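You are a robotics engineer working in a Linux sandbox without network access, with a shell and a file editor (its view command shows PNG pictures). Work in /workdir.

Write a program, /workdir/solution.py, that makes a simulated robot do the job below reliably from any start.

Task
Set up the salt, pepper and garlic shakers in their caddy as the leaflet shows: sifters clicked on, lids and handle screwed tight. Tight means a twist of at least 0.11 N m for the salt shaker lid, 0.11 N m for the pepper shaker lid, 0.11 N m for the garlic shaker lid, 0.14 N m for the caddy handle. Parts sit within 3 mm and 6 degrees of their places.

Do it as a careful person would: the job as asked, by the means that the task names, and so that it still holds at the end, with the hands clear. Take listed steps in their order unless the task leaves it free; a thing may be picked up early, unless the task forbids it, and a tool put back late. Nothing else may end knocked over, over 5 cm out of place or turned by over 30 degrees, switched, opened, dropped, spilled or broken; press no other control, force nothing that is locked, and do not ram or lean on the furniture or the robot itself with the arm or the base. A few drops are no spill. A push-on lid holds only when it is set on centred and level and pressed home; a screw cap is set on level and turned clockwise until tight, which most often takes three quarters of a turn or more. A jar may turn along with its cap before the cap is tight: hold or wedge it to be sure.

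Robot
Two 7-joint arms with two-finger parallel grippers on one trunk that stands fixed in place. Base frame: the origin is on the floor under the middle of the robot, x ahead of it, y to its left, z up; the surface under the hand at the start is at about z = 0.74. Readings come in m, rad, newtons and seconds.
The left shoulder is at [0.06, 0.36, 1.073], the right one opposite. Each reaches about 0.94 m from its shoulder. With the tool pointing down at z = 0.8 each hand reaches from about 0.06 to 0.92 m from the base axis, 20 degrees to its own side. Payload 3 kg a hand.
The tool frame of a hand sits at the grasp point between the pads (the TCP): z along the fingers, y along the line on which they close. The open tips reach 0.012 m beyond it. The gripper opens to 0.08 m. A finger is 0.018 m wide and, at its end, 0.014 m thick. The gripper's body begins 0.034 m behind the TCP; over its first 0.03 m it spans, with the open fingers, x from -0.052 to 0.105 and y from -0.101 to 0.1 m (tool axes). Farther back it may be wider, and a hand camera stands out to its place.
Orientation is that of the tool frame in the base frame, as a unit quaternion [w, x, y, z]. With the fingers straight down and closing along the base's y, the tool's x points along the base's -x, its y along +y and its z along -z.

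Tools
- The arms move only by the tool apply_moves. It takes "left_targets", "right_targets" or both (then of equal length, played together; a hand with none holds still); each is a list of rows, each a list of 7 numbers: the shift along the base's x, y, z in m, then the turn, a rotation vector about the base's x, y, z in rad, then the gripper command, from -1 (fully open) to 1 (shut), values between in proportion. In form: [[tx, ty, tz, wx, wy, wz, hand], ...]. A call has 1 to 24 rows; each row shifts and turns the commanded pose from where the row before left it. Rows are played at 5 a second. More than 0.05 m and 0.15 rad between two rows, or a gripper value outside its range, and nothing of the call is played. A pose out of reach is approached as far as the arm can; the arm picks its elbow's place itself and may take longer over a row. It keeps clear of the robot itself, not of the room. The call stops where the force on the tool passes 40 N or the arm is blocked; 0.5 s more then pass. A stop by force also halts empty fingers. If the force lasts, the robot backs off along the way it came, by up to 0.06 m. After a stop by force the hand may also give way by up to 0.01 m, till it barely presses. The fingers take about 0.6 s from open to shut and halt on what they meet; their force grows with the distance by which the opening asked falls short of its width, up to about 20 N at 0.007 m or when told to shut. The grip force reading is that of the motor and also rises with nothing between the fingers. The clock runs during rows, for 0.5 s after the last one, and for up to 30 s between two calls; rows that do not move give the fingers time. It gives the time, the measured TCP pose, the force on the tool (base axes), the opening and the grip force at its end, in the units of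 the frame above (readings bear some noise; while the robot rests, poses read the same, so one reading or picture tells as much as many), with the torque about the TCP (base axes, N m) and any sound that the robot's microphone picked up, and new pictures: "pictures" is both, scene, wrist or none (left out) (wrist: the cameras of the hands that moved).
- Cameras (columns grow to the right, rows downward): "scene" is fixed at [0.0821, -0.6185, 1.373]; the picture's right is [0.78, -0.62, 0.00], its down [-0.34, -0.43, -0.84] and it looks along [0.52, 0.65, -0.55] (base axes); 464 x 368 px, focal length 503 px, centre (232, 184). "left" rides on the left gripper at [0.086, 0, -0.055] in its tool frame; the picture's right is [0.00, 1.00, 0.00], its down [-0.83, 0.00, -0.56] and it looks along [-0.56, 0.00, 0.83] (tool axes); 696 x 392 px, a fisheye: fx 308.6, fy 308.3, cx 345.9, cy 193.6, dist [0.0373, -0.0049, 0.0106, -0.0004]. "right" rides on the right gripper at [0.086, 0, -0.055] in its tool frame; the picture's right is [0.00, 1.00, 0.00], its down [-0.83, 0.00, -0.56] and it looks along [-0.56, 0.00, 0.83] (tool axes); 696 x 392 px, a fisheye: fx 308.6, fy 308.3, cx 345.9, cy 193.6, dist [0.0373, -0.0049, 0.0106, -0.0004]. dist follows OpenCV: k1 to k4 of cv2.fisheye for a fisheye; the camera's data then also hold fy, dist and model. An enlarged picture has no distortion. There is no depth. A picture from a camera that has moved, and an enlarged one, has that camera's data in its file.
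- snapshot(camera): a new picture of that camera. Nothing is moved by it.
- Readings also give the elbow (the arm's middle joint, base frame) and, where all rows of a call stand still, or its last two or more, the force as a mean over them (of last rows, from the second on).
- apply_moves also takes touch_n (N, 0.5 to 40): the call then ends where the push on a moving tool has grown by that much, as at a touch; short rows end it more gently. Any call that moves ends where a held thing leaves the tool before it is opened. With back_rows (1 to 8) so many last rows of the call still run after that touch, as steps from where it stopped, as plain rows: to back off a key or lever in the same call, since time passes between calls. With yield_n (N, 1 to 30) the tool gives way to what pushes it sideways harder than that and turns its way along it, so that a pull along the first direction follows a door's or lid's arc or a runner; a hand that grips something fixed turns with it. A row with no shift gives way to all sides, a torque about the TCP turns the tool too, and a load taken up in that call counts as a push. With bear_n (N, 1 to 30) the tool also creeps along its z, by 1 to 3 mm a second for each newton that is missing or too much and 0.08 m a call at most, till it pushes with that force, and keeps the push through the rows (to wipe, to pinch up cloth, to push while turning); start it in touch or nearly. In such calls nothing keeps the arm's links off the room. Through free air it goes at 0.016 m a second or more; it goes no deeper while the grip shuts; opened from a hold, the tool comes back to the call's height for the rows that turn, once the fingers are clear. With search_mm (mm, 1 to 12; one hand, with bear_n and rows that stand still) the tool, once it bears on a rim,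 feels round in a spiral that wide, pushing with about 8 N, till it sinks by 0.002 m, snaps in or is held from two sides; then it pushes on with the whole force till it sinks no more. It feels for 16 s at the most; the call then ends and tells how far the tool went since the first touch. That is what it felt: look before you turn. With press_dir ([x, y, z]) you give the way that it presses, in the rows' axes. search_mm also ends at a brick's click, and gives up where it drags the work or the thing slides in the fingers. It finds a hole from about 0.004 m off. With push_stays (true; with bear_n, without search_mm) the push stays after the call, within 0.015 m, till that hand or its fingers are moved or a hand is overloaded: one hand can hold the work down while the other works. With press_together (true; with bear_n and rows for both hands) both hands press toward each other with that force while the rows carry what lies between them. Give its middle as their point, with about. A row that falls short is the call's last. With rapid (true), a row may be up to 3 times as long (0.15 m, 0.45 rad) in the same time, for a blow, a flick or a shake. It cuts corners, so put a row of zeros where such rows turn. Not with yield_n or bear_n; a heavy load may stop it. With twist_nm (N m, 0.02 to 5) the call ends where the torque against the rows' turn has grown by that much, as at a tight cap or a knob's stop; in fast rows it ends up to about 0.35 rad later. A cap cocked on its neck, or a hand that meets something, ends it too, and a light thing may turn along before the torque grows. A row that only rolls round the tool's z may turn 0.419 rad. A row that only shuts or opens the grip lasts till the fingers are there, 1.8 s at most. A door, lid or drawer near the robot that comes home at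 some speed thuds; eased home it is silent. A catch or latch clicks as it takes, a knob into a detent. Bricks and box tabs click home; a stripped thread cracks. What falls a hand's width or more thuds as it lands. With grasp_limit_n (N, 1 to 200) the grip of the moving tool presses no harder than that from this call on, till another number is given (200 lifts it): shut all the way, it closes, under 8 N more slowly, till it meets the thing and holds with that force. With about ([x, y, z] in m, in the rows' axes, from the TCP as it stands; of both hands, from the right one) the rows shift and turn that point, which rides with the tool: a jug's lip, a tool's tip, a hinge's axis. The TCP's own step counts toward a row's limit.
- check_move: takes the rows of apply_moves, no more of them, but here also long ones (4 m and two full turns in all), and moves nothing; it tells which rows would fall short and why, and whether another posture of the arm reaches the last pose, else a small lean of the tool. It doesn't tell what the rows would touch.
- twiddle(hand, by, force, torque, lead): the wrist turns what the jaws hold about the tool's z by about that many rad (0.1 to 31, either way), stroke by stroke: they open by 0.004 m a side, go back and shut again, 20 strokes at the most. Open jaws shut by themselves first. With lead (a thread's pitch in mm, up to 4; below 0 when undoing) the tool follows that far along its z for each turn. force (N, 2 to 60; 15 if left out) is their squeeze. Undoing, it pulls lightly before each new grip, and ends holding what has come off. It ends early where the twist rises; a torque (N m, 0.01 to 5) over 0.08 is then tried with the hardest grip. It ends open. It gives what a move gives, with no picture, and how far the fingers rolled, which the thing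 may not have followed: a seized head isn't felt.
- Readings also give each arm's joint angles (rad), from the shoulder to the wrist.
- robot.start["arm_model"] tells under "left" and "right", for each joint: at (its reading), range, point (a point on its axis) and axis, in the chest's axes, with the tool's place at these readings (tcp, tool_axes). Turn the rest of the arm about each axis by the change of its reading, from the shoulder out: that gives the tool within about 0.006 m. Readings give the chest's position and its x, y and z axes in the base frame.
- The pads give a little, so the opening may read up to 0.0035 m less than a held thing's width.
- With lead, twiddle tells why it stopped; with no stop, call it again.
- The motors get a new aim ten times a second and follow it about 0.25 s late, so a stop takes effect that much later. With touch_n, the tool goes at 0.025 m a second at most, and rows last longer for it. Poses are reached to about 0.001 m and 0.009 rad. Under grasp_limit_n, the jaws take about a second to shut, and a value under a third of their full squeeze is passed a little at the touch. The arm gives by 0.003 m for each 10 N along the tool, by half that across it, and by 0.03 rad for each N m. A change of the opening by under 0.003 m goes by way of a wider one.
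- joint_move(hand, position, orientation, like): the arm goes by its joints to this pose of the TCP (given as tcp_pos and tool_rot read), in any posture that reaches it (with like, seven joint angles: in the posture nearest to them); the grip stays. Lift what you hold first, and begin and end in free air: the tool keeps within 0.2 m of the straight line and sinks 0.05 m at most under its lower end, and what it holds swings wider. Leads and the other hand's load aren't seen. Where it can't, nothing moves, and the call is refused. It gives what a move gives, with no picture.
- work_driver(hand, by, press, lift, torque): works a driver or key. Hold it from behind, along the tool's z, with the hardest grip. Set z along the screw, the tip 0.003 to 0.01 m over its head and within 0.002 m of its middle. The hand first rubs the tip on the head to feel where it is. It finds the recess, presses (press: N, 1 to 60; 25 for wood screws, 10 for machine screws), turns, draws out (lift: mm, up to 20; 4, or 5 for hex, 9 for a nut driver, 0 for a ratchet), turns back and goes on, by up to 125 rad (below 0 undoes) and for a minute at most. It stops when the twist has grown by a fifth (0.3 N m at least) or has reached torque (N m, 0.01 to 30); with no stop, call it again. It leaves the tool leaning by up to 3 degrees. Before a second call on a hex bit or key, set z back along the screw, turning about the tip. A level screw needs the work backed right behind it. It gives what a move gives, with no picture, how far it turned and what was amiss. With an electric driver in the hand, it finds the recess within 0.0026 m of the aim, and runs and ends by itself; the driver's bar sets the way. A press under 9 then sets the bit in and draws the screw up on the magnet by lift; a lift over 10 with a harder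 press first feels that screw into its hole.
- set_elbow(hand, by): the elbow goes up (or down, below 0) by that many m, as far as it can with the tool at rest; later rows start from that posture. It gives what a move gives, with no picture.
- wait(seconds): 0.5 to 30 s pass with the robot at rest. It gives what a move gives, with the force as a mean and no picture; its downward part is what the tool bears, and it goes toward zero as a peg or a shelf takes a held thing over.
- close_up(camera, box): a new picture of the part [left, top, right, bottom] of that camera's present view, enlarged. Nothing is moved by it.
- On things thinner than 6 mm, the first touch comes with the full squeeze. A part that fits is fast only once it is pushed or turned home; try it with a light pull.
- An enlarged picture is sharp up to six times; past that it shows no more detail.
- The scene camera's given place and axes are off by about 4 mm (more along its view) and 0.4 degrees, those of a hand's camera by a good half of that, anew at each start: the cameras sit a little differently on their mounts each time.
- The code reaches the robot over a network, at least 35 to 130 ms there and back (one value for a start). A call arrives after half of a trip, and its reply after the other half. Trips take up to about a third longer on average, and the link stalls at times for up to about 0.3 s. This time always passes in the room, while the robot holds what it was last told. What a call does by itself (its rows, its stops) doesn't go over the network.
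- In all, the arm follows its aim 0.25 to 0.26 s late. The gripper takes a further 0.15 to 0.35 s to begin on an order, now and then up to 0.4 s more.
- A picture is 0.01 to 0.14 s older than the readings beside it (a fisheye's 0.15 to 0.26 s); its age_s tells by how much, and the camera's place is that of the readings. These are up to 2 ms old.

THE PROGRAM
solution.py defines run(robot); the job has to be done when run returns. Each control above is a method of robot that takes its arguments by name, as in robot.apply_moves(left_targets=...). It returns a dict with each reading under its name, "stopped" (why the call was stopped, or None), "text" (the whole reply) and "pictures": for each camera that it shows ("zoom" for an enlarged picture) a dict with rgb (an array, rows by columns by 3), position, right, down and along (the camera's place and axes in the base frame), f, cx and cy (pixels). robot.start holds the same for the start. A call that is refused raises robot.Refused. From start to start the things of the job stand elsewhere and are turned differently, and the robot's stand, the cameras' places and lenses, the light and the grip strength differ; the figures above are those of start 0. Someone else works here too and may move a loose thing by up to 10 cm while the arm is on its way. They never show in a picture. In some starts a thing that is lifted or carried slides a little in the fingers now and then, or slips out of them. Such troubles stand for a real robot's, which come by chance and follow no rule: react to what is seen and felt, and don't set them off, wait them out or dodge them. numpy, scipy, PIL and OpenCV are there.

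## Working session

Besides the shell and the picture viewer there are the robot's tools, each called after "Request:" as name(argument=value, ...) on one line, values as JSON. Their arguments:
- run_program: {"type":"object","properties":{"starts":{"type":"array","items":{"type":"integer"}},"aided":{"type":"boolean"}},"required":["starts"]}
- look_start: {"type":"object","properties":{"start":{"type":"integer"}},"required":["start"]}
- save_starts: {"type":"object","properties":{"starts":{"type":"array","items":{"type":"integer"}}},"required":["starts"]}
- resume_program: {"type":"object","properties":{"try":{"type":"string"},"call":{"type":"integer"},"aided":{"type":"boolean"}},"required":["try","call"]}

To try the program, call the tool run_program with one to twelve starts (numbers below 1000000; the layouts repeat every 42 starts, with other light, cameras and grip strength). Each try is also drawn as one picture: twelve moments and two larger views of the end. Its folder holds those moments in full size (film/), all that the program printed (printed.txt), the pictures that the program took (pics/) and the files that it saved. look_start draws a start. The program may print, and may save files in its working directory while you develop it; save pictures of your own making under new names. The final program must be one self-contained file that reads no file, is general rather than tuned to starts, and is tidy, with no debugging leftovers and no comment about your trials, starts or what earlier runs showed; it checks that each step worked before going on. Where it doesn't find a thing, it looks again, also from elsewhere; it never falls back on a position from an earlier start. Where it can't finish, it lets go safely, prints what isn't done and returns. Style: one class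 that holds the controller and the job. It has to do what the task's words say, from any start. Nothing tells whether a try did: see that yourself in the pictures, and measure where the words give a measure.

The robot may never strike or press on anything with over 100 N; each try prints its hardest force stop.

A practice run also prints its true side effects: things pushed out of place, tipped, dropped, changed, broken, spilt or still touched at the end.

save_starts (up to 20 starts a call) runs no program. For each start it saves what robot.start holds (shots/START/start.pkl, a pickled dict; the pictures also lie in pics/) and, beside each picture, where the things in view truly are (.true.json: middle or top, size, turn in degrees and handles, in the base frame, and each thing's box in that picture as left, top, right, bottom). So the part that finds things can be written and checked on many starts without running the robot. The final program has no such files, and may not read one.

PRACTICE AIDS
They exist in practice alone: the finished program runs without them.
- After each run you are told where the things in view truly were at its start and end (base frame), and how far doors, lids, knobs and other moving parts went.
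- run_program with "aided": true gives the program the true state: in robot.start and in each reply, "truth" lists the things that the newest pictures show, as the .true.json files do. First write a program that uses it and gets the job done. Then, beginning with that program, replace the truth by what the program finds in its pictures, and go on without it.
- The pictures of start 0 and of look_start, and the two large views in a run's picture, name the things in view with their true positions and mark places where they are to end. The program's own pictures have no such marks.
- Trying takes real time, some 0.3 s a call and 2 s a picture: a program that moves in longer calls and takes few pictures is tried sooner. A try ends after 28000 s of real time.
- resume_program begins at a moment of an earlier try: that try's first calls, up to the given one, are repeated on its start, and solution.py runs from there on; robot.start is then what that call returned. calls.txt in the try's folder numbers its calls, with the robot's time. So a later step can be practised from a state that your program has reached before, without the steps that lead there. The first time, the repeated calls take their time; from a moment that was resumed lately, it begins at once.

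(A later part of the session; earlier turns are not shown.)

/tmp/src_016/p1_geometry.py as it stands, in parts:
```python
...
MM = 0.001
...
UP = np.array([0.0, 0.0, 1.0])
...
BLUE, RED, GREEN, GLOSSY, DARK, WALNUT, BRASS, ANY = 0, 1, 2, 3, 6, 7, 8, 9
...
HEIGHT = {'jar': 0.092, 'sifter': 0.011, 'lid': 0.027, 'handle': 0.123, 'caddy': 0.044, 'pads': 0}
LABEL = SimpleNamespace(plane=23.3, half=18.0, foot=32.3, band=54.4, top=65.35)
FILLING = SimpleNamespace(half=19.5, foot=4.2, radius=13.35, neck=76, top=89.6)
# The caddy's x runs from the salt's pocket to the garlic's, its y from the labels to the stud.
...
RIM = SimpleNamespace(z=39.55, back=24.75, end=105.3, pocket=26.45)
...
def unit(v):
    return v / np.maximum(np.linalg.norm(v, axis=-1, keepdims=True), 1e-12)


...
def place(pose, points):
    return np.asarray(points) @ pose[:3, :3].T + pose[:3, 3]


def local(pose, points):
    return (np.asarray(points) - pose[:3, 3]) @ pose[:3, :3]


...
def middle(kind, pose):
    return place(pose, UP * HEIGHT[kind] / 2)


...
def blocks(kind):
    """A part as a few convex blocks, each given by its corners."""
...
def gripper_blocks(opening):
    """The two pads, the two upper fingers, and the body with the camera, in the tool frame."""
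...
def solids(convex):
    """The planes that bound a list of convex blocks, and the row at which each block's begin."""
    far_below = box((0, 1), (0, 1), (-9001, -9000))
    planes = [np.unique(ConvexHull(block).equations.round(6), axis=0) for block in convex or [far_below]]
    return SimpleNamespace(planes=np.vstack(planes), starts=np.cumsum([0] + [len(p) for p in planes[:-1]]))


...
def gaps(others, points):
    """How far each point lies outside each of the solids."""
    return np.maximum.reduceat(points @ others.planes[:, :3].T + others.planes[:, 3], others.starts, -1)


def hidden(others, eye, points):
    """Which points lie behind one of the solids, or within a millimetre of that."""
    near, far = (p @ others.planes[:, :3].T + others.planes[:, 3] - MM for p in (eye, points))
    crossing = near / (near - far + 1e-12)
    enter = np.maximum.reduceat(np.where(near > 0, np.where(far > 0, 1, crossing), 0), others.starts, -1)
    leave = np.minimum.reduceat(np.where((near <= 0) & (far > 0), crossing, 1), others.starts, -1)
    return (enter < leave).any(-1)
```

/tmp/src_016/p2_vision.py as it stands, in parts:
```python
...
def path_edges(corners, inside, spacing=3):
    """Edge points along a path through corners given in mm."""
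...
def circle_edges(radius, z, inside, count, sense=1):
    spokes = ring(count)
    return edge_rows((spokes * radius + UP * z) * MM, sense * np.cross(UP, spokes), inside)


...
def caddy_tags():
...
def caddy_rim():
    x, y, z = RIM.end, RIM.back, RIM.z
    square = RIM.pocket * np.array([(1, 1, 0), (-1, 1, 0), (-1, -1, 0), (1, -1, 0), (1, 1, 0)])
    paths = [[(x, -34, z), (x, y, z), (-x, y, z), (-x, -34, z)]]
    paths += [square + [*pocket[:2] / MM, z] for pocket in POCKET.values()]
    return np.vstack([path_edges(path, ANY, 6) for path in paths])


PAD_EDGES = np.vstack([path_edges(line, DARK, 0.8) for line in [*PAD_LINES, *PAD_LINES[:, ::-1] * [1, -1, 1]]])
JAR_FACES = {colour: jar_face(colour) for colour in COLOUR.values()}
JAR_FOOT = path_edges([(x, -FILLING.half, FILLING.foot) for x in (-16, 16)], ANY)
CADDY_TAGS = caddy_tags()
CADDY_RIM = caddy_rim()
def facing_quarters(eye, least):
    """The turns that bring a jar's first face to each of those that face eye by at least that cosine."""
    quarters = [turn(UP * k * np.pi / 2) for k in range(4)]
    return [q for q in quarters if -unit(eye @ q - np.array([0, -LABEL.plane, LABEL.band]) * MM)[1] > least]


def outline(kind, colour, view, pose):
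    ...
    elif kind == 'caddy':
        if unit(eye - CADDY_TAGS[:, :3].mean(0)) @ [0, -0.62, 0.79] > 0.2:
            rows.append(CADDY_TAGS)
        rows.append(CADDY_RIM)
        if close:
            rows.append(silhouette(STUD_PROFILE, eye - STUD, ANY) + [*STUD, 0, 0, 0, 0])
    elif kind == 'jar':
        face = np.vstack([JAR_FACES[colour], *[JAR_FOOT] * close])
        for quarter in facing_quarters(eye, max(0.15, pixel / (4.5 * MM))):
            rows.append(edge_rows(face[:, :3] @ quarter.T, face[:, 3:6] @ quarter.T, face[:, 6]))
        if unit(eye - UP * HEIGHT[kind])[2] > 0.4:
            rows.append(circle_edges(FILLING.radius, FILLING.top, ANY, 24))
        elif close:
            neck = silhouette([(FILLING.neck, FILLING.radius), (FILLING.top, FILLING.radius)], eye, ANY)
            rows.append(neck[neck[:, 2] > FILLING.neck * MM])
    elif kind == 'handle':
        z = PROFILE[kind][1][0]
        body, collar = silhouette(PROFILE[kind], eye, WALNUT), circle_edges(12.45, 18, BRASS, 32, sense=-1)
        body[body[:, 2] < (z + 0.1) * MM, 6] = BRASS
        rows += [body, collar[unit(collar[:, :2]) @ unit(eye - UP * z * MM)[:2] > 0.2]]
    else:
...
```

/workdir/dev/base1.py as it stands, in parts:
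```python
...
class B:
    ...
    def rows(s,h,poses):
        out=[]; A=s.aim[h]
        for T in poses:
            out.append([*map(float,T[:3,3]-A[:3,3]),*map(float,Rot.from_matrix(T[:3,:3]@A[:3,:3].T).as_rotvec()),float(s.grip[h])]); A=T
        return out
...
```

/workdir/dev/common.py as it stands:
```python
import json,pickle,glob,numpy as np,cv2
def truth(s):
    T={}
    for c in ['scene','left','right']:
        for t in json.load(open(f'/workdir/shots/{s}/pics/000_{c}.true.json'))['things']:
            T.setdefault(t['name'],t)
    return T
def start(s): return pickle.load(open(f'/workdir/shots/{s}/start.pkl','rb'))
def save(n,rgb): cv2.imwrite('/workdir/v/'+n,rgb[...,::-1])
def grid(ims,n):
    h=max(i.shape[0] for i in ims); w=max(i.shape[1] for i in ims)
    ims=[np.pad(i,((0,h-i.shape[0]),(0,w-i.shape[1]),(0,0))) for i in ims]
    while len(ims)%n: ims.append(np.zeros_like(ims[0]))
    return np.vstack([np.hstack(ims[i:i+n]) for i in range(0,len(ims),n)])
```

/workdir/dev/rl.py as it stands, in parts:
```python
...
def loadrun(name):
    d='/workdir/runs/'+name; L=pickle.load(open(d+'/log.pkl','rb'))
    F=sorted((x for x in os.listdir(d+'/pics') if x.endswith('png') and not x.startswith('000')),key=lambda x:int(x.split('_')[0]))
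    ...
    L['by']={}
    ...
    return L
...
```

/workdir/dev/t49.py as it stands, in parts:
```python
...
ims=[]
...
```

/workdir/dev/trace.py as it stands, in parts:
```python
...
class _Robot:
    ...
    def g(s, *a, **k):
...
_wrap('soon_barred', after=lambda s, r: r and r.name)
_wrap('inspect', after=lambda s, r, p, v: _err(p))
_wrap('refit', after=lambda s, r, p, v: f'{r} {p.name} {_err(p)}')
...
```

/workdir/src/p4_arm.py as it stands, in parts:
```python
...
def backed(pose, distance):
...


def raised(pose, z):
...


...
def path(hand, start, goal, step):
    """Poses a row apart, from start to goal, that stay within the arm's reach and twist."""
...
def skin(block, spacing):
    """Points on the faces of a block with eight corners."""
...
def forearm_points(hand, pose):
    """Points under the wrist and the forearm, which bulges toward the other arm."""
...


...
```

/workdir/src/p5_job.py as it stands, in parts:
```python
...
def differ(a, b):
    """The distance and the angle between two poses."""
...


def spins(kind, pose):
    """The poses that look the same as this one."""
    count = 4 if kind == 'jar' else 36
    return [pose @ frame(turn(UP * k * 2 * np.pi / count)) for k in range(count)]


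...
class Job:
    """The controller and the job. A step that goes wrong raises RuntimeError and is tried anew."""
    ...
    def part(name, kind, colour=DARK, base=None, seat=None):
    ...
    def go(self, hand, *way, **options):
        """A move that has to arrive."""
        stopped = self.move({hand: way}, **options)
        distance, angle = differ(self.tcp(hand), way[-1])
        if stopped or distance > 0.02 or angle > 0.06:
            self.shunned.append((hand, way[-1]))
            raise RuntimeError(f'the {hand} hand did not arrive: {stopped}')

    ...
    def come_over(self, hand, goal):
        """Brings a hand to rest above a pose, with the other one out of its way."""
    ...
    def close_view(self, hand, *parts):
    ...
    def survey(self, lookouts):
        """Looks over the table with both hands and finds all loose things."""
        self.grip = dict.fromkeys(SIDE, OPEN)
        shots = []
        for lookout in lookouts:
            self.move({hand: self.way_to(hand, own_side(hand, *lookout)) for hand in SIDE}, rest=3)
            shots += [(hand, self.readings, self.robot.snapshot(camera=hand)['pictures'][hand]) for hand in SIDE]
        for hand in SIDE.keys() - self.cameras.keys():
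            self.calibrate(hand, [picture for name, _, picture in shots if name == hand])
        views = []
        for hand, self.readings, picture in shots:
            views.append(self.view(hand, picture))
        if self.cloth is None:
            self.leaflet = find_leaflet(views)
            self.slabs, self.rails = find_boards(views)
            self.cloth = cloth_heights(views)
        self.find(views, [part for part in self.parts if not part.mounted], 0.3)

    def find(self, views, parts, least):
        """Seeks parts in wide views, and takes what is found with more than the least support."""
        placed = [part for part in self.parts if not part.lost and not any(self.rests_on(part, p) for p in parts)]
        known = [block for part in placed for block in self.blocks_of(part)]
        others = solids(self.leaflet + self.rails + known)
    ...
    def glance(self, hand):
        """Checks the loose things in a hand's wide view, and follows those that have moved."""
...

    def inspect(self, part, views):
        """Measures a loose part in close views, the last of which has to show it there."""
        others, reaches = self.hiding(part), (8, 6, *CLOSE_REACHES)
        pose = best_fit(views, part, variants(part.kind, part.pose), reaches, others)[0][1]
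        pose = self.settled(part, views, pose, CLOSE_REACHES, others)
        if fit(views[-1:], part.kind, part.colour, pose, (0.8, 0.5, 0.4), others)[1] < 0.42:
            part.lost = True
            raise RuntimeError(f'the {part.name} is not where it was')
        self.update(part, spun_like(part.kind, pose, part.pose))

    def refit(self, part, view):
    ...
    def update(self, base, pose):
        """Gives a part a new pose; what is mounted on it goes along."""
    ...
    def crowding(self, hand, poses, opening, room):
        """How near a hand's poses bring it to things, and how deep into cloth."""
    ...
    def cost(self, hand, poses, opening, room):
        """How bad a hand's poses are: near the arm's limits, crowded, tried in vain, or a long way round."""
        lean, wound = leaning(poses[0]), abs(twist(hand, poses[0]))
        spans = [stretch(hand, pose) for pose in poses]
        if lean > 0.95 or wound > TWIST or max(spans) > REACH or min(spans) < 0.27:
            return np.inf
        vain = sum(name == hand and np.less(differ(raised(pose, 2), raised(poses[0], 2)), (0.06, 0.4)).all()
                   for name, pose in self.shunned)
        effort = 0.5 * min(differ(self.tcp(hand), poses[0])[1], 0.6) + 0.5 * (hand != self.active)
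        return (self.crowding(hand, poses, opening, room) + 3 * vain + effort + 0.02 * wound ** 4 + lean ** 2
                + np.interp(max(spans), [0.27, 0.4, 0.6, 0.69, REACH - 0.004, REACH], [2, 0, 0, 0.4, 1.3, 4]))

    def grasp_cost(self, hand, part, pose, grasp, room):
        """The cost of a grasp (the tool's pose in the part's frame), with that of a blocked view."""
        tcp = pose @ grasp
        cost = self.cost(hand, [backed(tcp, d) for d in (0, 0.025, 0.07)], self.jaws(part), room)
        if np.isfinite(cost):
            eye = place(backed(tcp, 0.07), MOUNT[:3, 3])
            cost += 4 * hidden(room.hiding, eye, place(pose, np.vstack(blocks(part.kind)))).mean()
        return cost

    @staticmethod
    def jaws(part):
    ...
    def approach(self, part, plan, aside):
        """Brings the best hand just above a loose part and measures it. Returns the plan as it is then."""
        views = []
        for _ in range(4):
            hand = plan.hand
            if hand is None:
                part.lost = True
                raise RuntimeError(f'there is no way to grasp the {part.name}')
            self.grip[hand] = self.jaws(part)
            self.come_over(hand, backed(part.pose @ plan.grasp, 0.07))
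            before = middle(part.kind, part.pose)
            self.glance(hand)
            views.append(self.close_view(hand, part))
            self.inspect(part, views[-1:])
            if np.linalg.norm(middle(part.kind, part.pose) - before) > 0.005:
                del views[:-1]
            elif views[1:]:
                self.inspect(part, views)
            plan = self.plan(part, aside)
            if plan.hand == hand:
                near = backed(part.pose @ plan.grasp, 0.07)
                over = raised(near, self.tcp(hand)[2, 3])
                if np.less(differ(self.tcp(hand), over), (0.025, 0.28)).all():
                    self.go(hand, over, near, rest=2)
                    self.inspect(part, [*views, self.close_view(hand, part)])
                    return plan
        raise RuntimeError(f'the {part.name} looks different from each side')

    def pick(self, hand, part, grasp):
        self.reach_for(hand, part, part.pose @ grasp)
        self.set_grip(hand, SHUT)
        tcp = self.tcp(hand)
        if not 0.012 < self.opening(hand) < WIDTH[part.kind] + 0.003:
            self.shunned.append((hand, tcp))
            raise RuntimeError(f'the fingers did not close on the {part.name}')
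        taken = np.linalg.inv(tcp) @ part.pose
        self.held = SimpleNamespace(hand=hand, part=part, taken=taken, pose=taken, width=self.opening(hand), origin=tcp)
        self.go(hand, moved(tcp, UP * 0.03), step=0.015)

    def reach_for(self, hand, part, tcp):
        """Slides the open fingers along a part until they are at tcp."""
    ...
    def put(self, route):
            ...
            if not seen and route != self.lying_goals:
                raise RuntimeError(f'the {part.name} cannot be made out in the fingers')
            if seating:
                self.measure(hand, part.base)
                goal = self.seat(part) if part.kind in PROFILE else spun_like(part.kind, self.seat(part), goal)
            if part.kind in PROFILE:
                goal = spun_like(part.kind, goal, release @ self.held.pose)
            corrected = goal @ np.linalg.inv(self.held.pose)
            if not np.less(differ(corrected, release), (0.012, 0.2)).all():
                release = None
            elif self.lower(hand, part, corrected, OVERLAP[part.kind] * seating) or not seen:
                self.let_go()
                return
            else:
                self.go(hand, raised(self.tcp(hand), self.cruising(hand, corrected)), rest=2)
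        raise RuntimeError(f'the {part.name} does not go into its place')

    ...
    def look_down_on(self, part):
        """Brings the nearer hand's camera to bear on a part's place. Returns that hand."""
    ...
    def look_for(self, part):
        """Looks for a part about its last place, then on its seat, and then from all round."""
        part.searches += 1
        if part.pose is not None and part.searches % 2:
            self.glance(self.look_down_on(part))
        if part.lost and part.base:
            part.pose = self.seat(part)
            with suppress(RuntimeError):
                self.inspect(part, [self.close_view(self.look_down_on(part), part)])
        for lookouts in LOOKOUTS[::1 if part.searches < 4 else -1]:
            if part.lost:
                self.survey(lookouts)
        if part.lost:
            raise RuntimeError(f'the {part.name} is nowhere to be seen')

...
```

View /workdir/v/a.png

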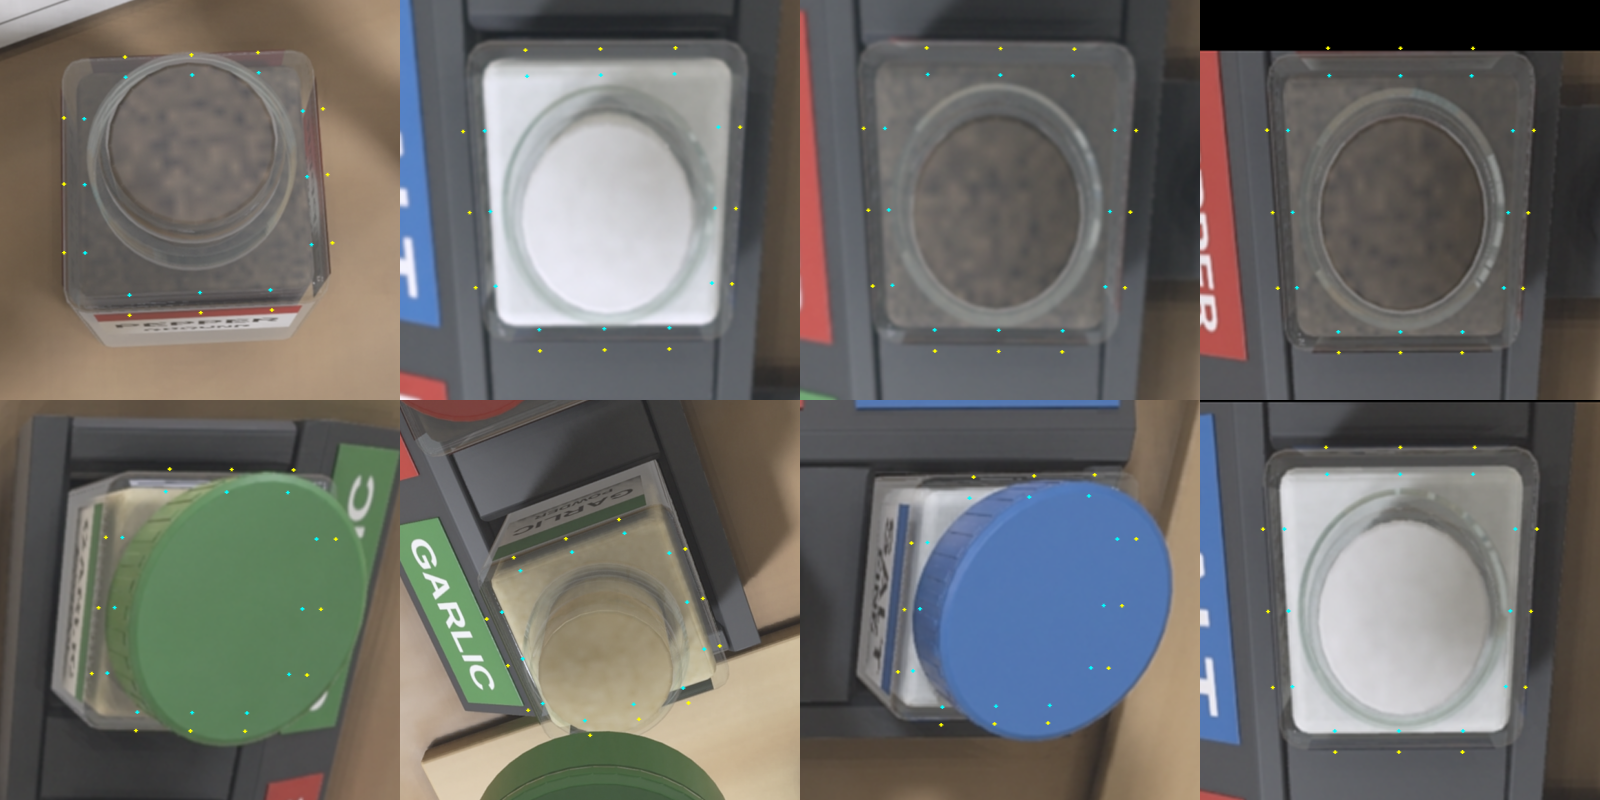

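```bash
cd /workdir && rm -rf /tmp/src_019 && cp -r src /tmp/src_019 && python - <<'E'
import re
def sub(f,a,b):
    s=open(f).read(); assert s.count(a)==1,(f,a,s.count(a)); open(f,'w').write(s.replace(a,b))
sub('src/p1_geometry.py',"FILLING = SimpleNamespace(half=19.5, foot=4.2, radius=13.35, neck=76, top=89.6)","FILLING = SimpleNamespace(half=19.5, foot=4.2, shoulder=68, radius=13.35, neck=76, top=89.6)")
sub('src/p2_vision.py',"""CADDY_TAGS = caddy_tags()""","""JAR_SHOULDER = path_edges(SQUARE * FILLING.half + UP * FILLING.shoulder, ANY, 3)
CADDY_TAGS = caddy_tags()""")
sub('src/p2_vision.py',"""    square = RIM.pocket * np.array([(1, 1, 0), (-1, 1, 0), (-1, -1, 0), (1, -1, 0), (1, 1, 0)])
""","")
sub('src/p2_vision.py',"paths += [square + [*pocket","paths += [SQUARE * RIM.pocket + [*pocket")
sub('src/p2_vision.py',"PAD_EDGES = np.vstack(","SQUARE = np.array([(1, 1, 0), (-1, 1, 0), (-1, -1, 0), (1, -1, 0), (1, 1, 0)])\nPAD_EDGES = np.vstack(")
sub('src/p2_vision.py',"max(0.15, pixel / (4.5 * MM))","max(0.08, pixel / (4.5 * MM))")
sub('src/p2_vision.py',"""        if unit(eye - UP * HEIGHT[kind])[2] > 0.4:
            rows.append(circle_edges(FILLING.radius, FILLING.top, ANY, 24))
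""","""        steep = unit(eye - UP * HEIGHT[kind])[2]
        if steep > 0.4:
            rows += [circle_edges(FILLING.radius, FILLING.top, ANY, 24), *[JAR_SHOULDER] * bool(steep > 0.95)]
""")
E
cd dev; OMP_NUM_THREADS=1 python t49.py 019_start101:55:pepper_shaker 019_start101:64:pepper_shaker 019_start101:54:pepper_shaker 016_start43:77:salt_shaker 016_start43:103:pepper_shaker 016_start45:61:pepper_shaker 016_start43:308:garlic_shaker 016_start49:42:salt_shaker
```

```text
019_start101:55:pepper_shaker 0.51 start err [ 2.1 -1.  -0. ] fit err [ 0.9 -0.2  3.9] tilt 2 0 eye [ 42.   1. 270.]
019_start101:64:pepper_shaker 0.61 start err [ 1.4  0.7 -0. ] fit err [0.9 0.1 2.8] tilt 2 0 eye [-44.  -0. 272.]
019_start101:54:pepper_shaker 0.4 start err [ 2.1 -1.  -0. ] fit err [-2.2 -1.7 19. ] tilt 5 0 eye [ 37.  12. 255.]
016_start43:77:salt_shaker 0.51 start err [0.6 1.2 0.6] fit err [1.5 1.9 6.9] tilt 2 0 eye [ -6. -20. 260.]
016_start43:103:pepper_shaker 0.34 start err [-0.2  0.8  0.5] fit err [ 0.3  4.1 19. ] tilt 2 0 eye [ -5.  16. 250.]
016_start45:61:pepper_shaker 0.58 start err [0.4 0.  0.1] fit err [-0.6 -0.6  1. ] tilt 1 0 eye [ -5.  -4. 258.]
016_start43:308:garlic_shaker 0.68 start err [ 0.6  0.7 -0. ] fit err [-0.1  0.8  0.3] tilt 2 0 eye [-56.   4. 308.]
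016_start49:42:salt_shaker 0.52 start err [0.5 0.  0.3] fit err [0.1 1.6 6.4] tilt 2 0 eye [ -4.  21. 256.]
```

View /workdir/v/a.png

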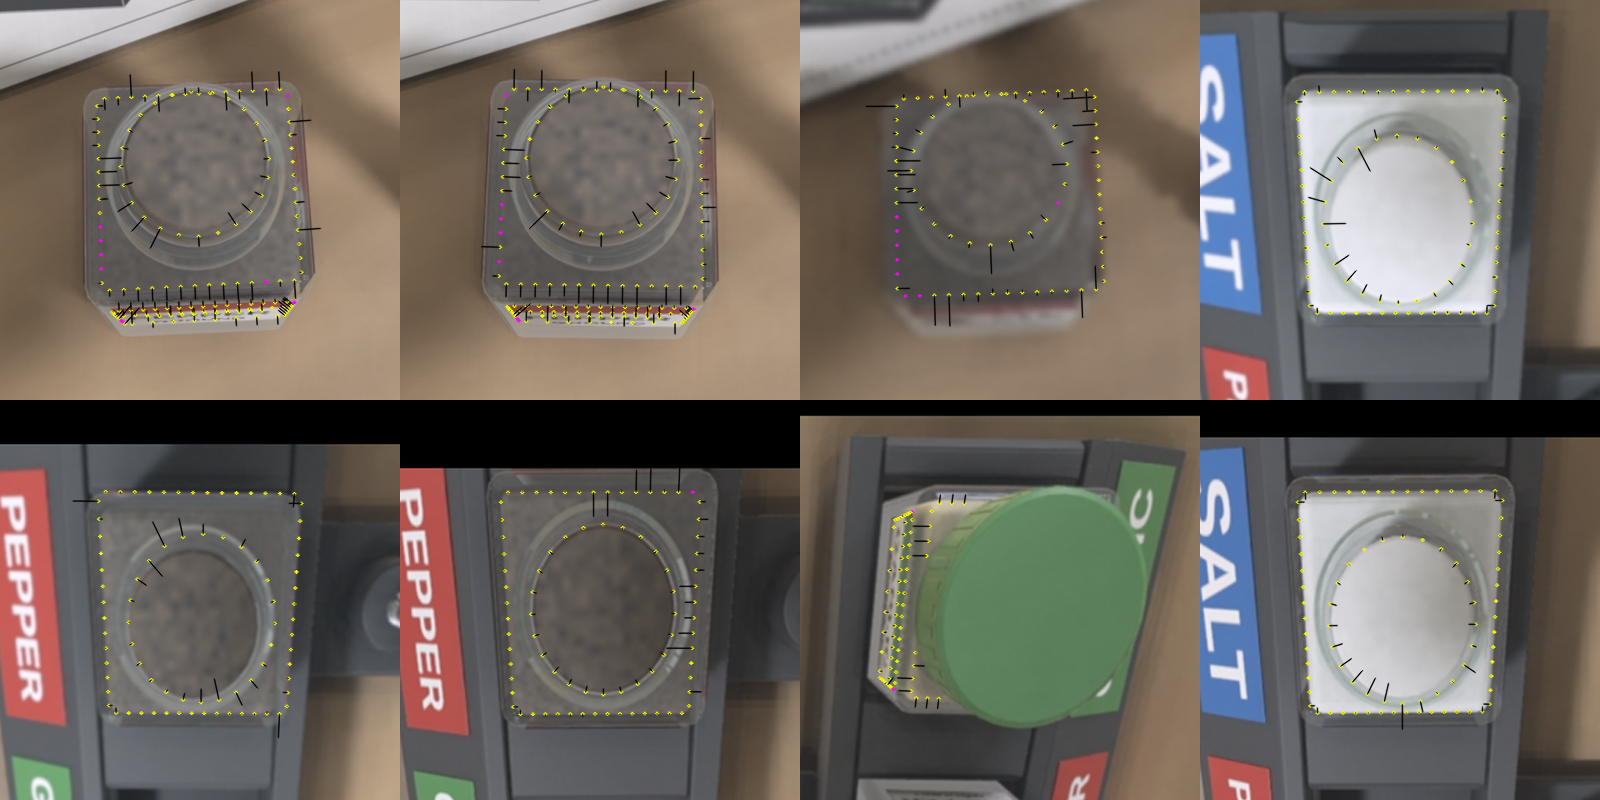

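```bash
cd /workdir && grep -n -B7 -A1 '^!!.*met something' runs/019_start103/log.txt | cut -c1-210 | head -50; sed -n 1,12p runs/019_start103/log.txt | cut -c1-130
```

```text
108-  #103 plan salt sifter c8.9 left seat_goals h15.6 lam7 lean7 tw0.89 st0.659  5.5s
109-#103 [227] approach salt sifter
110-  #106 inspect at(798.6 181.7 745.5) t0.0 ERR(-0.4 -0.3 0.5) tt0 ty-76.0 s0.74 
111-  #106 plan salt sifter c8.0 left seat_goals h14.5 lam-0 lean0 tw0.89 st0.681  4.7s
112-  #108 inspect at(798.5 181.6 745.5) t0.0 ERR(-0.5 -0.4 0.5) tt0 ty-76.0 s0.82 
113-   #109 [246] apply_m left p[0.7986, 0.1808, 0.7622] F[0.4, -0.7, -0.2] M[0.04, -0.01, -0.01] w0.0437 
114-   #110 [247] apply_m left p[0.7987, 0.1806, 0.7611] F[0.4, -0.5, -0.1] M[-0.01, 0.01, 0.03] w0.0437 stopped in row 1 (left hand): touch
115:!! #110 [247] reach_for: the fingers met something beside the salt sifter best 0.00
116-#112 [250] advance ======== salt sifter
117-  #112 plan salt sifter c10.9 left seat_goals h14.5 lam-0 lean0 tw0.89 st0.681  4.9s
118-#112 [250] approach salt sifter
119-  #115 inspect at(798.5 181.7 745.5) t0.0 ERR(-0.5 -0.3 0.5) tt0 ty-76.0 s0.73 
120-  #115 plan salt sifter c11.2 left seat_goals h14.5 lam-0 lean0 tw0.89 st0.681  5.0s
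121-  #117 inspect at(799.0 181.5 744.2) t0.7 ERR(-0.0 -0.5 -0.8) tt0 ty-76.0 s0.83 
122-   #118 [267] apply_m left p[0.7982, 0.1818, 0.7626] F[0.4, -1.9, 1.5] M[0.09, -0.02, -0.01] w0.0433 
123-   #119 [268] apply_m left p[0.7982, 0.1813, 0.7621] F[-1.2, 0.0, 1.0] M[0.06, -0.01, 0.03] w0.0438 stopped in row 1 (left hand): touch
124:!! #119 [268] reach_for: the fingers met something beside the salt sifter best 0.00
125-#121 [271] advance ======== salt sifter
--
128-  #121 in_the_way -> None  4.7s
129-#121 [271] approach salt sifter
130-  #124 inspect at(798.8 181.5 745.5) t0.0 ERR(-0.2 -0.5 0.5) tt0 ty-76.0 s0.72 
131-  #124 plan salt sifter c13.6 left seat_goals h14.5 lam-0 lean0 tw0.89 st0.681  5.4s
132-  #126 inspect at(798.7 181.6 745.5) t0.0 ERR(-0.3 -0.4 0.5) tt0 ty-76.0 s0.78 
133-   #127 [292] apply_m left p[0.7989, 0.1818, 0.762] F[-1.0, -0.9, -0.1] M[0.0, 0.03, -0.02] w0.0435 
134-   #128 [293] apply_m left p[0.7989, 0.1818, 0.7616] F[0.4, -0.5, 0.4] M[0.05, 0.0, 0.0] w0.0435 stopped in row 1 (left hand): touch
135:!! #128 [293] reach_for: the fingers met something beside the salt sifter best 0.00
136-#130 [296] advance ======== salt sifter
--
139-  #130 in_the_way -> None  4.8s
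140-#130 [296] approach salt sifter
141-  #133 inspect at(798.8 181.6 745.5) t0.0 ERR(-0.2 -0.4 0.5) tt0 ty-76.0 s0.72 
142-  #133 plan salt sifter c16.7 left seat_goals h14.5 lam-0 lean0 tw0.89 st0.681  4.8s
143-  #135 inspect at(798.6 181.6 745.5) t0.0 ERR(-0.4 -0.4 0.5) tt0 ty-76.0 s0.82 
144-   #136 [318] apply_m left p[0.799, 0.1807, 0.7627] F[0.0, 0.0, -0.3] M[0.03, 0.01, 0.0] w0.0441 
145-   #137 [319] apply_m left p[0.7981, 0.1809, 0.7582] F[0.7, -1.0, 0.9] M[0.04, -0.02, -0.01] w0.0441 stopped in row 1 (left hand): touch
146:!! #137 [319] reach_for: the fingers met something beside the salt sifter best 0.00
147-#139 [322] advance ======== salt sifter
  #9 survey 
      caddy  at(639.6 128.6 762.0) t0.0 ERR(-0.4 -0.4 0.0) tt0 ty179.0
      salt shaker  at(753.4 383.5 791.6) t18.4 ERR(-0.6 0.5 1.6) tt19 ty-65.0
      pepper shaker  at(637.2 420.5 763.0) t90.0 ERR(-0.8 0.5 -0.0) tt90 ty21.0
      garlic shaker  at(667.9 264.5 795.0) t0.0 ERR(-0.1 -0.5 0.0) tt0 ty-43.0
      salt sifter  at(798.0 181.1 746.2) t2.1 ERR(-1.0 -0.9 1.2) tt0 ty-76.0
      pepper sifter  at(522.9 -24.4 745.5) t0.0 ERR(-0.1 -0.4 0.5) tt0 ty-26.0
      garlic sifter  at(793.7 -11.3 745.5) t0.0 ERR(-0.3 0.7 0.5) tt0 ty-64.0
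      salt shaker lid  at(516.8 -114.0 753.5) t0.0 ERR(-0.2 0.0 0.5) tt0 ty76.0
      pepper shaker lid  at(476.0 107.9 753.5) t0.0 ERR(-0.0 -0.1 0.5) tt0 ty72.0
      garlic shaker lid  at(640.2 -232.0 762.5) t0.0 ERR(0.2 0.0 0.5) tt0 ty5.0
      caddy handle  at(728.6 20.3 801.5) t0.0 ERR(-0.4 0.3 0.5) tt0 ty72.0 s0.92 31.7s
```

```bash
cd /workdir/dev && sed -n 147,165p ../runs/019_start103/log.txt | cut -c1-200; grep -n '^1\(09\|10\|11\)\b' ../runs/019_start103/calls.txt | cut -c1-600; cat > t52.py <<'E'
# t52.py run call z : nearest things to the hand at the TCP of a logged view, lowered to z
from rl import *
L=loadrun(sys.argv[1]); v=L['by'][int(sys.argv[2])]
J=Job(SimpleNamespace(start={})); J.slabs,J.rails,J.leaflet,J.cloth=L['furniture']
T=v['tcp'].copy(); T[:3,3]=eval(sys.argv[3]); print(T)
named=[(p,b) for p,P in v['parts'].items() if P is not None for b in [place(P,x) for x in blocks(next(q for q in J.parts if q.name==p).kind)]]+[('slab',b) for b in J.slabs]+[('rail',b) for b in J.rails]+[('leaflet',b) for b in J.leaflet]
S=solids([b for _,b in named])
G=gripper_blocks(v['opening'])
out=[]
for i,b in enumerate(G):
    p=skin(b,.003); g=gaps(S,place(T,p))
    for k in range(len(named)): out.append((g[:,k].min(),i,named[k][0],(p[g[:,k].argmin()]*1e3).round()))
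p=forearm_points(v['hand'],T); g=gaps(S,p)
for k in range(len(named)): out.append((g[:,k].min(),'fore',named[k][0],0))
for o in sorted(out,key=first)[:12]: print('%.1f'%(o[0]*1e3),*o[1:])
E
OMP_NUM_THREADS=1 python t52.py 019_start103 108 '(.7987,.1806,.7611)'
```

```text
#139 [322] advance ======== salt sifter
  #139 plan salt sifter c19.7 left seat_goals h14.5 lam-0 lean0 tw0.89 st0.681  5.7s
  #139 plan salt sifter c19.6 left seat_goals h14.5 lam-0 lean0 tw0.89 st0.681  4.5s
  #139 in_the_way -> None  4.5s
#139 [322] approach salt sifter
  #142 inspect at(798.6 181.6 745.5) t0.0 ERR(-0.4 -0.4 0.5) tt0 ty-76.0 s0.72 
  #142 plan salt sifter c19.7 left seat_goals h14.5 lam-0 lean0 tw0.89 st0.681  5.1s
  #144 inspect at(798.7 181.4 745.5) t0.0 ERR(-0.3 -0.6 0.5) tt0 ty-76.0 s0.82 
   #145 [344] apply_m left p[0.7992, 0.1821, 0.7629] F[-0.3, -0.5, -0.5] M[-0.01, -0.01, 0.0] w0.0441 
   #146 [345] apply_m left p[0.7988, 0.181, 0.7556] F[0.3, 0.2, 0.6] M[0.0, 0.01, -0.02] w0.0441 
  #146 reach_for off(0.1 -0.4 1.1)  
  #147 set_grip 0.0339  
  #151 measure_held True at(711.4 136.5 899.4) t0.6 ERR(0.4 -0.5 -0.6) tt1 ty-70.0 tcp-in-part(0.4 -0.5 16.1) axis[-0.0079 -0.0002 -1.    ] s0.68 
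  #152 refit True salt shaker at(711.6 137.4 797.1) t0.1 ERR(-0.4 0.4 0.1) tt0 ty89.0 s0.76 
   #154 [354] apply_m left p[0.7104, 0.137, 0.8642] F[1.1, 0.5, 0.3] M[0.02, 0.02, 0.02] w0.0339 
   #155 [356] apply_m left p[0.7121, 0.1371, 0.85] F[0.6, -0.3, 0.1] M[-0.05, -0.03, -0.01] w0.0339 stopped in row 2 (left hand): touch heard: snap
  #155 lower True off(1.1 -0.2 -0.7)  
  #156 set_grip 0.0558  
  #158 refit True salt shaker at(712.3 136.9 796.9) t0.1 ERR(0.3 -0.1 -0.1) tt0 ty89.0 s0.73 
109:109 245.7 s apply_moves
110:110 246.8 s apply_moves
111:111 247.8 s apply_moves
[[-0.9913  0.1317  0.      0.7987]
 [ 0.1317  0.9913  0.      0.1806]
 [ 0.      0.     -1.      0.7611]
 [ 0.      0.      0.      1.    ]]
1.6 2 rail [  8.  42. -20.]
3.5 0 salt sifter [ 1. 22.  7.]
5.5 1 salt sifter [  1. -22.   7.]
7.3 0 slab [ 9. 36.  7.]
7.3 0 rail [ 9. 36. -9.]
13.7 7 salt shaker [ 50. -15. -74.]
16.0 6 salt shaker [ 73. -15. -76.]
16.1 4 rail [-17.  31. -34.]
18.1 4 caddy [  23. -100.  -37.]
19.1 2 salt sifter [-11.  24.  -9.]
19.1 3 salt sifter [-11. -24.  -9.]
20.4 5 leaflet [-54.  10. -45.]
```

```bash
cd /workdir && cat > dev/ed.py <<'E'
def sub(f,a,b):
    import glob
    f=glob.glob('/workdir/src/'+f+'*')[0]
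    s=open(f).read(); assert s.count(a)==1,(f,a,s.count(a)); open(f,'w').write(s.replace(a,b))
E
python - <<'E'
import sys; sys.path.insert(0,'dev')
from ed import sub
sub('p1',"FILLING = SimpleNamespace(half=19.5, foot=4.2, shoulder=68,","FILLING = SimpleNamespace(half=19.5, foot=4.2, wide=20, shoulder=68,")
sub('p2',"SQUARE * FILLING.half + UP","SQUARE * FILLING.wide + UP")
sub('p5',"""            cost += 4 * hidden(room.hiding, eye, place(pose, np.vstack(blocks(part.kind)))).mean()
""","""            cost += 4 * hidden(room.hiding, eye, place(pose, np.vstack(blocks(part.kind)))).mean()
            cost += 3 * (part.kind == 'jar' and not facing_quarters(local(pose, eye), 0.15))
""")
sub('p5',"+ 3 * vain + effort","+ 3 * vain ** 2 + effort")
sub('p5',"""        views = []
        for _ in range(4):
            hand = plan.hand
            if hand is None:
                part.lost = True
                raise RuntimeError(f'there is no way to grasp the {part.name}')
            self.grip[hand] = self.jaws(part)
            self.come_over(hand, backed(part.pose @ plan.grasp, 0.07))
            before = middle(part.kind, part.pose)
            self.glance(hand)
            views.append(self.close_view(hand, part))
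            self.inspect(part, views[-1:])
""","""        views = []
        for _ in range(5):
            hand = plan.hand
            if hand is None:
                part.lost = True
                raise RuntimeError(f'there is no way to grasp the {part.name}')
            self.grip[hand] = self.jaws(part)
            self.come_over(hand, backed(part.pose @ plan.grasp, 0.07))
            before = middle(part.kind, part.pose)
            self.glance(hand)
            views.append(self.close_view(hand, part))
            self.inspect(hand, part, views[-1:])
""")
sub('p5',"""                self.inspect(part, views)
            plan = self.plan(part, aside)
            if plan.hand == hand:
                near = backed(part.pose @ plan.grasp, 0.07)
                over = raised(near, self.tcp(hand)[2, 3])
                if np.less(differ(self.tcp(hand), over), (0.025, 0.28)).all():
                    self.go(hand, over, near, rest=2)
                    self.inspect(part, [*views, self.close_view(hand, part)])
                    return plan
""","""                self.inspect(hand, part, views)
            plan = self.plan(part, aside)
            if plan.hand != hand:
                continue
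            tcp = part.pose @ plan.grasp
            over = raised(backed(tcp, 0.07), self.tcp(hand)[2, 3])
            if within(self.tcp(hand), over, 0.025, 0.28):
                self.go(hand, over, backed(tcp, 0.07), rest=2)
                views.append(self.close_view(hand, part))
                self.inspect(hand, part, views)
                if within(part.pose @ plan.grasp, tcp, 0.005, 0.1):
                    return plan
                plan = self.plan(part, aside)
""")
sub('p5',"""    def inspect(self, part, views):
        \"\"\"Measures a loose part in close views, the last of which has to show it there.\"\"\"""","""    def inspect(self, hand, part, views):
        \"\"\"Measures a loose part in close views. The last one, from where the hand is, has to show it there.\"\"\"""")
sub('p5',"""            part.lost = True
            raise RuntimeError(f'the {part.name} is not where it was')
        self.update(part, spun_like""","""            part.lost = True
            self.shunned.append((hand, backed(self.tcp(hand), -0.07)))
            raise RuntimeError(f'the {part.name} is not where it was')
        self.update(part, spun_like""")
sub('p5',"""            with suppress(RuntimeError):
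                self.inspect(part, [self.close_view(self.look_down_on(part), part)])
""","""            with suppress(RuntimeError):
                hand = self.look_down_on(part)
                self.inspect(hand, part, [self.close_view(hand, part)])
""")
sub('p5',"""def spins(kind, pose):""","""def within(a, b, distance, angle):
    return np.less(differ(a, b), (distance, angle)).all()


def spins(kind, pose):""")
sub('p5',"""        vain = sum(name == hand and np.less(differ(raised(pose, 2), raised(poses[0], 2)), (0.06, 0.4)).all()
                   for name, pose in self.shunned)
""","""        vain = sum(name == hand and within(raised(pose, 2), raised(poses[0], 2), 0.06, 0.4)
                   for name, pose in self.shunned)
""")
sub('p5',"if not np.less(differ(corrected, release), (0.012, 0.2)).all():","if not within(corrected, release, 0.012, 0.2):")
sub('p5',"""        distance, angle = differ(self.tcp(hand), way[-1])
        if stopped or distance > 0.02 or angle > 0.06:
""","""        if stopped or not within(self.tcp(hand), way[-1], 0.02, 0.06):
""")
sub('p5',"""    def pick(self, hand, part, grasp):
        self.reach_for(hand, part, part.pose @ grasp)
""","""    def pick(self, hand, part, grasp):
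        tcp, room = part.pose @ grasp, self.room(part, middle(part.kind, part.pose))
        self.grip[hand] = min(self.jaws(part) - np.array([0, 0.004]),
                              key=lambda opening: self.crowding(hand, [tcp], opening, room))
        self.reach_for(hand, part, tcp)
""")
E
sed -i "s/_wrap('inspect', after=lambda s, r, p, v: _err(p))/_wrap('inspect', after=lambda s, r, h, p, v: _err(p))/" dev/trace.py
cat dev/t44.py; cat dev/held.sh; grep -n 'handle' runs/019_start106/log.txt | cut -c1-170 | head -30
```

```text
# survey regression over recorded runs: t44.py <glob> [kinds]
from rl import *
import lab
def surveys(pat):
    for d in sorted(glob.glob('/workdir/runs/'+pat)):
        n=os.path.basename(d)
        if n.startswith('008'):
            log,T,M=lab.load(int(n[9:])); yield n,[l['view'] for l in log if l['tag']=='survey'],T; continue
        if not os.path.exists(d+'/log.pkl'): continue
        L=loadrun(n)
        if len(L['views'])<6 or 'dist' not in L['views'][5]['pic'] or L['views'][0]['call']>30: continue
        T=dict(L['views'][5]['truth'])
        if not T: T=truth(int(n.split('start')[1])%42)
        J=Job(SimpleNamespace(start={})); V=[]
        for h in SIDE: J.calibrate(h,[dict(v['pic'],rgb=rgb_of(v)) for v in L['views'][:6] if v['hand']==h])
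        yield n,[view_of(dict(v,mount=J.cameras[v['hand']].mount)) for v in L['views'][:6]],T
if __name__=='__main__':
  for n,V,T in surveys(sys.argv[1]):
    leaf=find_leaflet(V); slabs,rails=find_boards(V); O=solids(leaf+rails)
    t1=time.time(); P=[p for p in lab.parts_of(T) if not sys.argv[2:] or p.kind in sys.argv[2:]]
    F=search(V,P,leaf,O)
    out=''
    for sc,p,q in F:
        t=T[p.name]; e=np.linalg.norm(middle(p.kind,q)-t['centre'])*1e3; dt=np.degrees(tilt(q))-t['tilt']
        if e>3.5 or abs(dt)>7 or sc<.4: out+=f" | {p.name} t{t['tilt']} s{sc:.2f} e{e:.1f} dt{dt:.0f}"
    print(n,'%.1fs'%(time.time()-t1),f'{len(F)}/{len(P)}','min %.2f'%min([f[0] for f in F]+[9]),out)
R="009_start0 009_start13 009_start24 013_start10"; (OMP_NUM_THREADS=1 python t34.py $R >/tmp/a.txt & OMP_NUM_THREADS=1 python t34.py 013_start11 013_start34 013_start35 > /tmp/b.txt; wait; cat /tmp/a.txt /tmp/b.txt)
12:      caddy handle  at(748.2 -302.9 800.2) t0.4 ERR(0.2 -0.9 -0.8) tt0 ty-154.0 s0.93 32.4s
49:  #40 find caddy handle LOST at(748.2 -302.9 800.2) t0.4 ERR(0.2 -0.9 -0.8) tt0 ty-154.0 s0.37 1.0s
60:  #48 find caddy handle LOST at(748.2 -302.9 800.2) t0.4 ERR(0.2 -0.9 -0.8) tt0 ty-154.0 s0.29 
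68:  #57 find caddy handle LOST at(748.2 -302.9 800.2) t0.4 ERR(0.2 -0.9 -0.8) tt0 ty-154.0 s0.33 
79:  #65 find caddy handle LOST at(748.2 -302.9 800.2) t0.4 ERR(0.2 -0.9 -0.8) tt0 ty-154.0 s0.34 1.1s
87:  #74 find caddy handle LOST at(748.2 -302.9 800.2) t0.4 ERR(0.2 -0.9 -0.8) tt0 ty-154.0 s0.26 
101:  #84 find caddy handle LOST at(748.2 -302.9 800.2) t0.4 ERR(0.2 -0.9 -0.8) tt0 ty-154.0 s0.24 
109:  #93 find caddy handle LOST at(748.2 -302.9 800.2) t0.4 ERR(0.2 -0.9 -0.8) tt0 ty-154.0 s0.21 
121:  #103 find caddy handle LOST at(748.2 -302.9 800.2) t0.4 ERR(0.2 -0.9 -0.8) tt0 ty-154.0 s0.31 1.1s
129:  #112 find caddy handle  at(748.4 -300.2 801.5) t0.0 ERR(0.4 1.8 0.5) tt0 ty-154.0 s0.54 
272:#245 [608] advance ======== caddy handle
273:  #245 plan caddy handle c1.9 right seat_goals h108.5 lam7 lean7 tw-1.21 st0.580  
274:#245 [608] approach caddy handle
275:!! #248 [613] inspect: the caddy handle is not where it was best 0.43
276:#248 [613] advance ======== caddy handle
277:  #250 find caddy handle LOST at(748.4 -300.2 801.5) t0.0 ERR(0.4 1.8 0.5) tt0 ty-154.0 s0.50 
278:!! #253 [624] inspect: the caddy handle is not where it was best 0.00
281:      caddy handle  at(747.6 -303.1 801.5) t0.0 ERR(-0.4 -1.1 0.5) tt0 ty-154.0 s0.58 3.5s
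282:  #262 plan caddy handle c3.0 right seat_goals h108.5 lam7 lean7 tw-1.24 st0.579  
283:#262 [635] approach caddy handle
285:  #266 plan caddy handle c1.9 right seat_goals h108.5 lam7 lean11 tw-1.17 st0.565  
286:!! #268 [648] inspect: the caddy handle is not where it was best 0.43
287:#268 [648] advance ======== caddy handle
288:!! #271 [655] inspect: the caddy handle is not where it was best 0.06
291:      caddy handle  at(747.6 -302.9 801.5) t0.0 ERR(-0.4 -0.9 0.5) tt0 ty-154.0 s0.55 4.7s
292:  #280 plan caddy handle c3.0 right seat_goals h108.5 lam7 lean7 tw-1.24 st0.579  1.1s
293:#280 [667] approach caddy handle
294:!! #284 [678] inspect: the caddy handle is not where it was best 0.42
295:#284 [678] advance ======== caddy handle
296:  #286 find caddy handle LOST at(747.6 -302.9 801.5) t0.0 ERR(-0.4 -0.9 0.5) tt0 ty-154.0 s0.48 
```

```bash
cd /workdir && diff -r /tmp/src_019 src | grep -c '^[<>]'; grep -n 'def within\|vain \*\* 2\|JAR_SHOULDER\|def inspect' src/*; grep -n "_wrap('inspect'" dev/trace.py; cd dev && OMP_NUM_THREADS=1 python t49.py 019_start106:248:caddy_handle 019_start106:268:caddy_handle 019_start106:284:caddy_handle 019_start106:266:caddy_handle
```

```text
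63
src/p2_vision.py:169:JAR_SHOULDER = path_edges(SQUARE * FILLING.wide + UP * FILLING.shoulder, ANY, 3)
src/p2_vision.py:200:            rows += [circle_edges(FILLING.radius, FILLING.top, ANY, 24), *[JAR_SHOULDER] * bool(steep > 0.95)]
src/p5_job.py:30:def within(a, b, distance, angle):
src/p5_job.py:235:    def inspect(self, hand, part, views):
src/p5_job.py:373:        return (self.crowding(hand, poses, opening, room) + 3 * vain ** 2 + effort + 0.02 * wound ** 4 + lean ** 2
65:_wrap('inspect', after=lambda s, r, h, p, v: _err(p))
019_start106:248:caddy_handle 0.43 start err [0.4 1.8 0.5] fit err [-3.8  1.1  2.4] tilt 4 0 eye [ 87.  -3. 220.]
019_start106:268:caddy_handle 0.43 start err [-3.   0.9  1.6] fit err [-5.   1.8  2.4] tilt 5 0 eye [-94. -14. 221.]
019_start106:284:caddy_handle 0.42 start err [-0.4 -0.9  0.5] fit err [-0.1 -0.8 -0.4] tilt 0 0 eye [-95.  36. 219.]
019_start106:266:caddy_handle 0.43 start err [-0.4 -1.1  0.5] fit err [-3.   0.9  1.6] tilt 3 0 eye [-84.  31. 224.]
```

View /workdir/v/a.png

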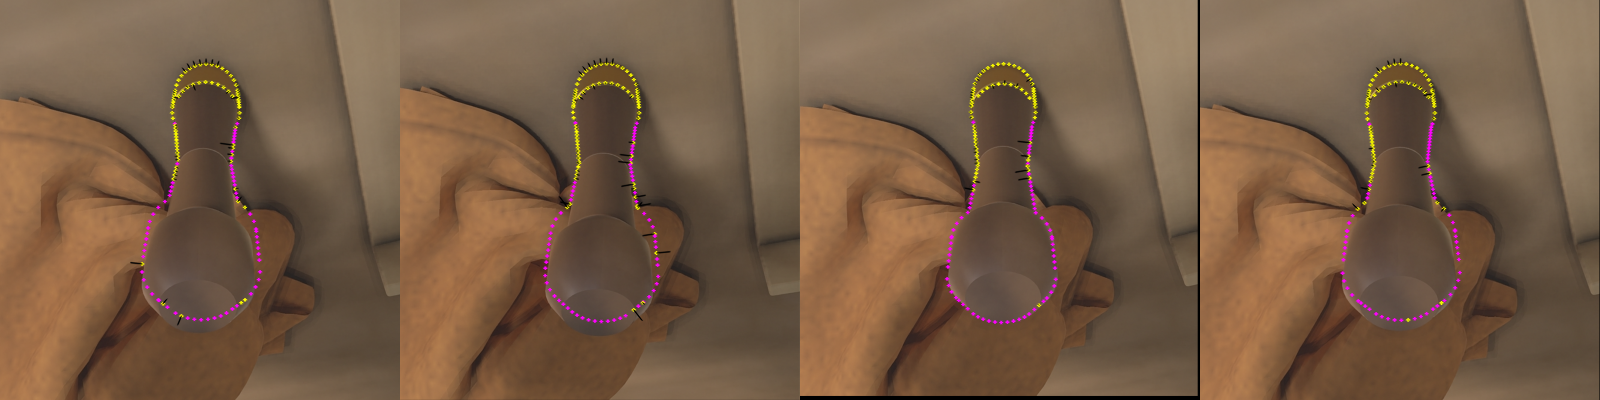

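```bash
cd /workdir && (cd dev; OMP_NUM_THREADS=1 python t44.py '019_start*' handle > /tmp/before.txt) && python - <<'E'
import sys; sys.path.insert(0,'dev')
from ed import sub
sub('p2',"""    fall = np.where((inside == ANY)[:, None], 3 * np.abs(logs[:, 1:-5] - logs[:, 5:-1]).max(2),
                    value[:, :-6] - value[:, 6:])
""","""    change = logs[:, 1:-5] - logs[:, 5:-1]
    fall = np.where((inside == ANY)[:, None], 3 * np.abs(change).max(2), value[:, :-6] - value[:, 6:])
    fall = np.maximum(fall, (inside == WALNUT)[:, None] * (change @ [-1, -0.5, 1.5]))
""")
E
cd dev; OMP_NUM_THREADS=1 python t49.py 019_start106:248:caddy_handle 019_start106:268:caddy_handle 019_start106:284:caddy_handle 019_start106:266:caddy_handle;  OMP_NUM_THREADS=1 python t44.py '019_start*' handle > /tmp/after.txt; paste -d'\n' /tmp/before.txt /tmp/after.txt
```

```text
019_start106:248:caddy_handle 0.68 start err [0.4 1.8 0.5] fit err [-0.4 -0.4  0.7] tilt 0 0 eye [101.  -5. 216.]
019_start106:268:caddy_handle 0.7 start err [-3.   0.9  1.6] fit err [-0.8  0.2  0.8] tilt 0 0 eye [-111.  -16.  215.]
019_start106:284:caddy_handle 0.66 start err [-0.4 -0.9  0.5] fit err [-0.6 -0.5  0.5] tilt 0 0 eye [-94.  34. 219.]
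019_start106:266:caddy_handle 0.66 start err [-0.4 -1.1  0.5] fit err [-0.7 -0.3  0.5] tilt 0 0 eye [-94.  35. 220.]
019_start101 3.8s 1/1 min 0.51  | caddy handle t0 s0.51 e3.7 dt0
019_start101 3.9s 1/1 min 0.52  | caddy handle t0 s0.52 e3.8 dt0
019_start102 3.1s 1/1 min 0.64 
019_start102 3.0s 1/1 min 0.69 
019_start103 3.2s 1/1 min 0.69 
019_start103 3.5s 1/1 min 0.69 
019_start104 2.8s 1/1 min 0.51 
019_start104 3.1s 1/1 min 0.51 
019_start105 3.6s 1/1 min 0.65 
019_start105 4.1s 1/1 min 0.66 
019_start106 3.0s 1/1 min 0.44 
019_start106 3.1s 1/1 min 0.61 
019_start107 3.6s 1/1 min 0.63 
019_start107 3.6s 1/1 min 0.63 
019_start108 3.3s 1/1 min 0.66 
019_start108 3.8s 1/1 min 0.66 
019_start110 2.8s 1/1 min 0.64 
019_start110 2.8s 1/1 min 0.66 
019_start97 3.8s 1/1 min 0.64 
019_start97 4.0s 1/1 min 0.70 
019_start98 3.4s 1/1 min 0.72 
019_start98 3.1s 1/1 min 0.79 
019_start99 3.6s 1/1 min 0.57 
019_start99 3.3s 1/1 min 0.60 
```

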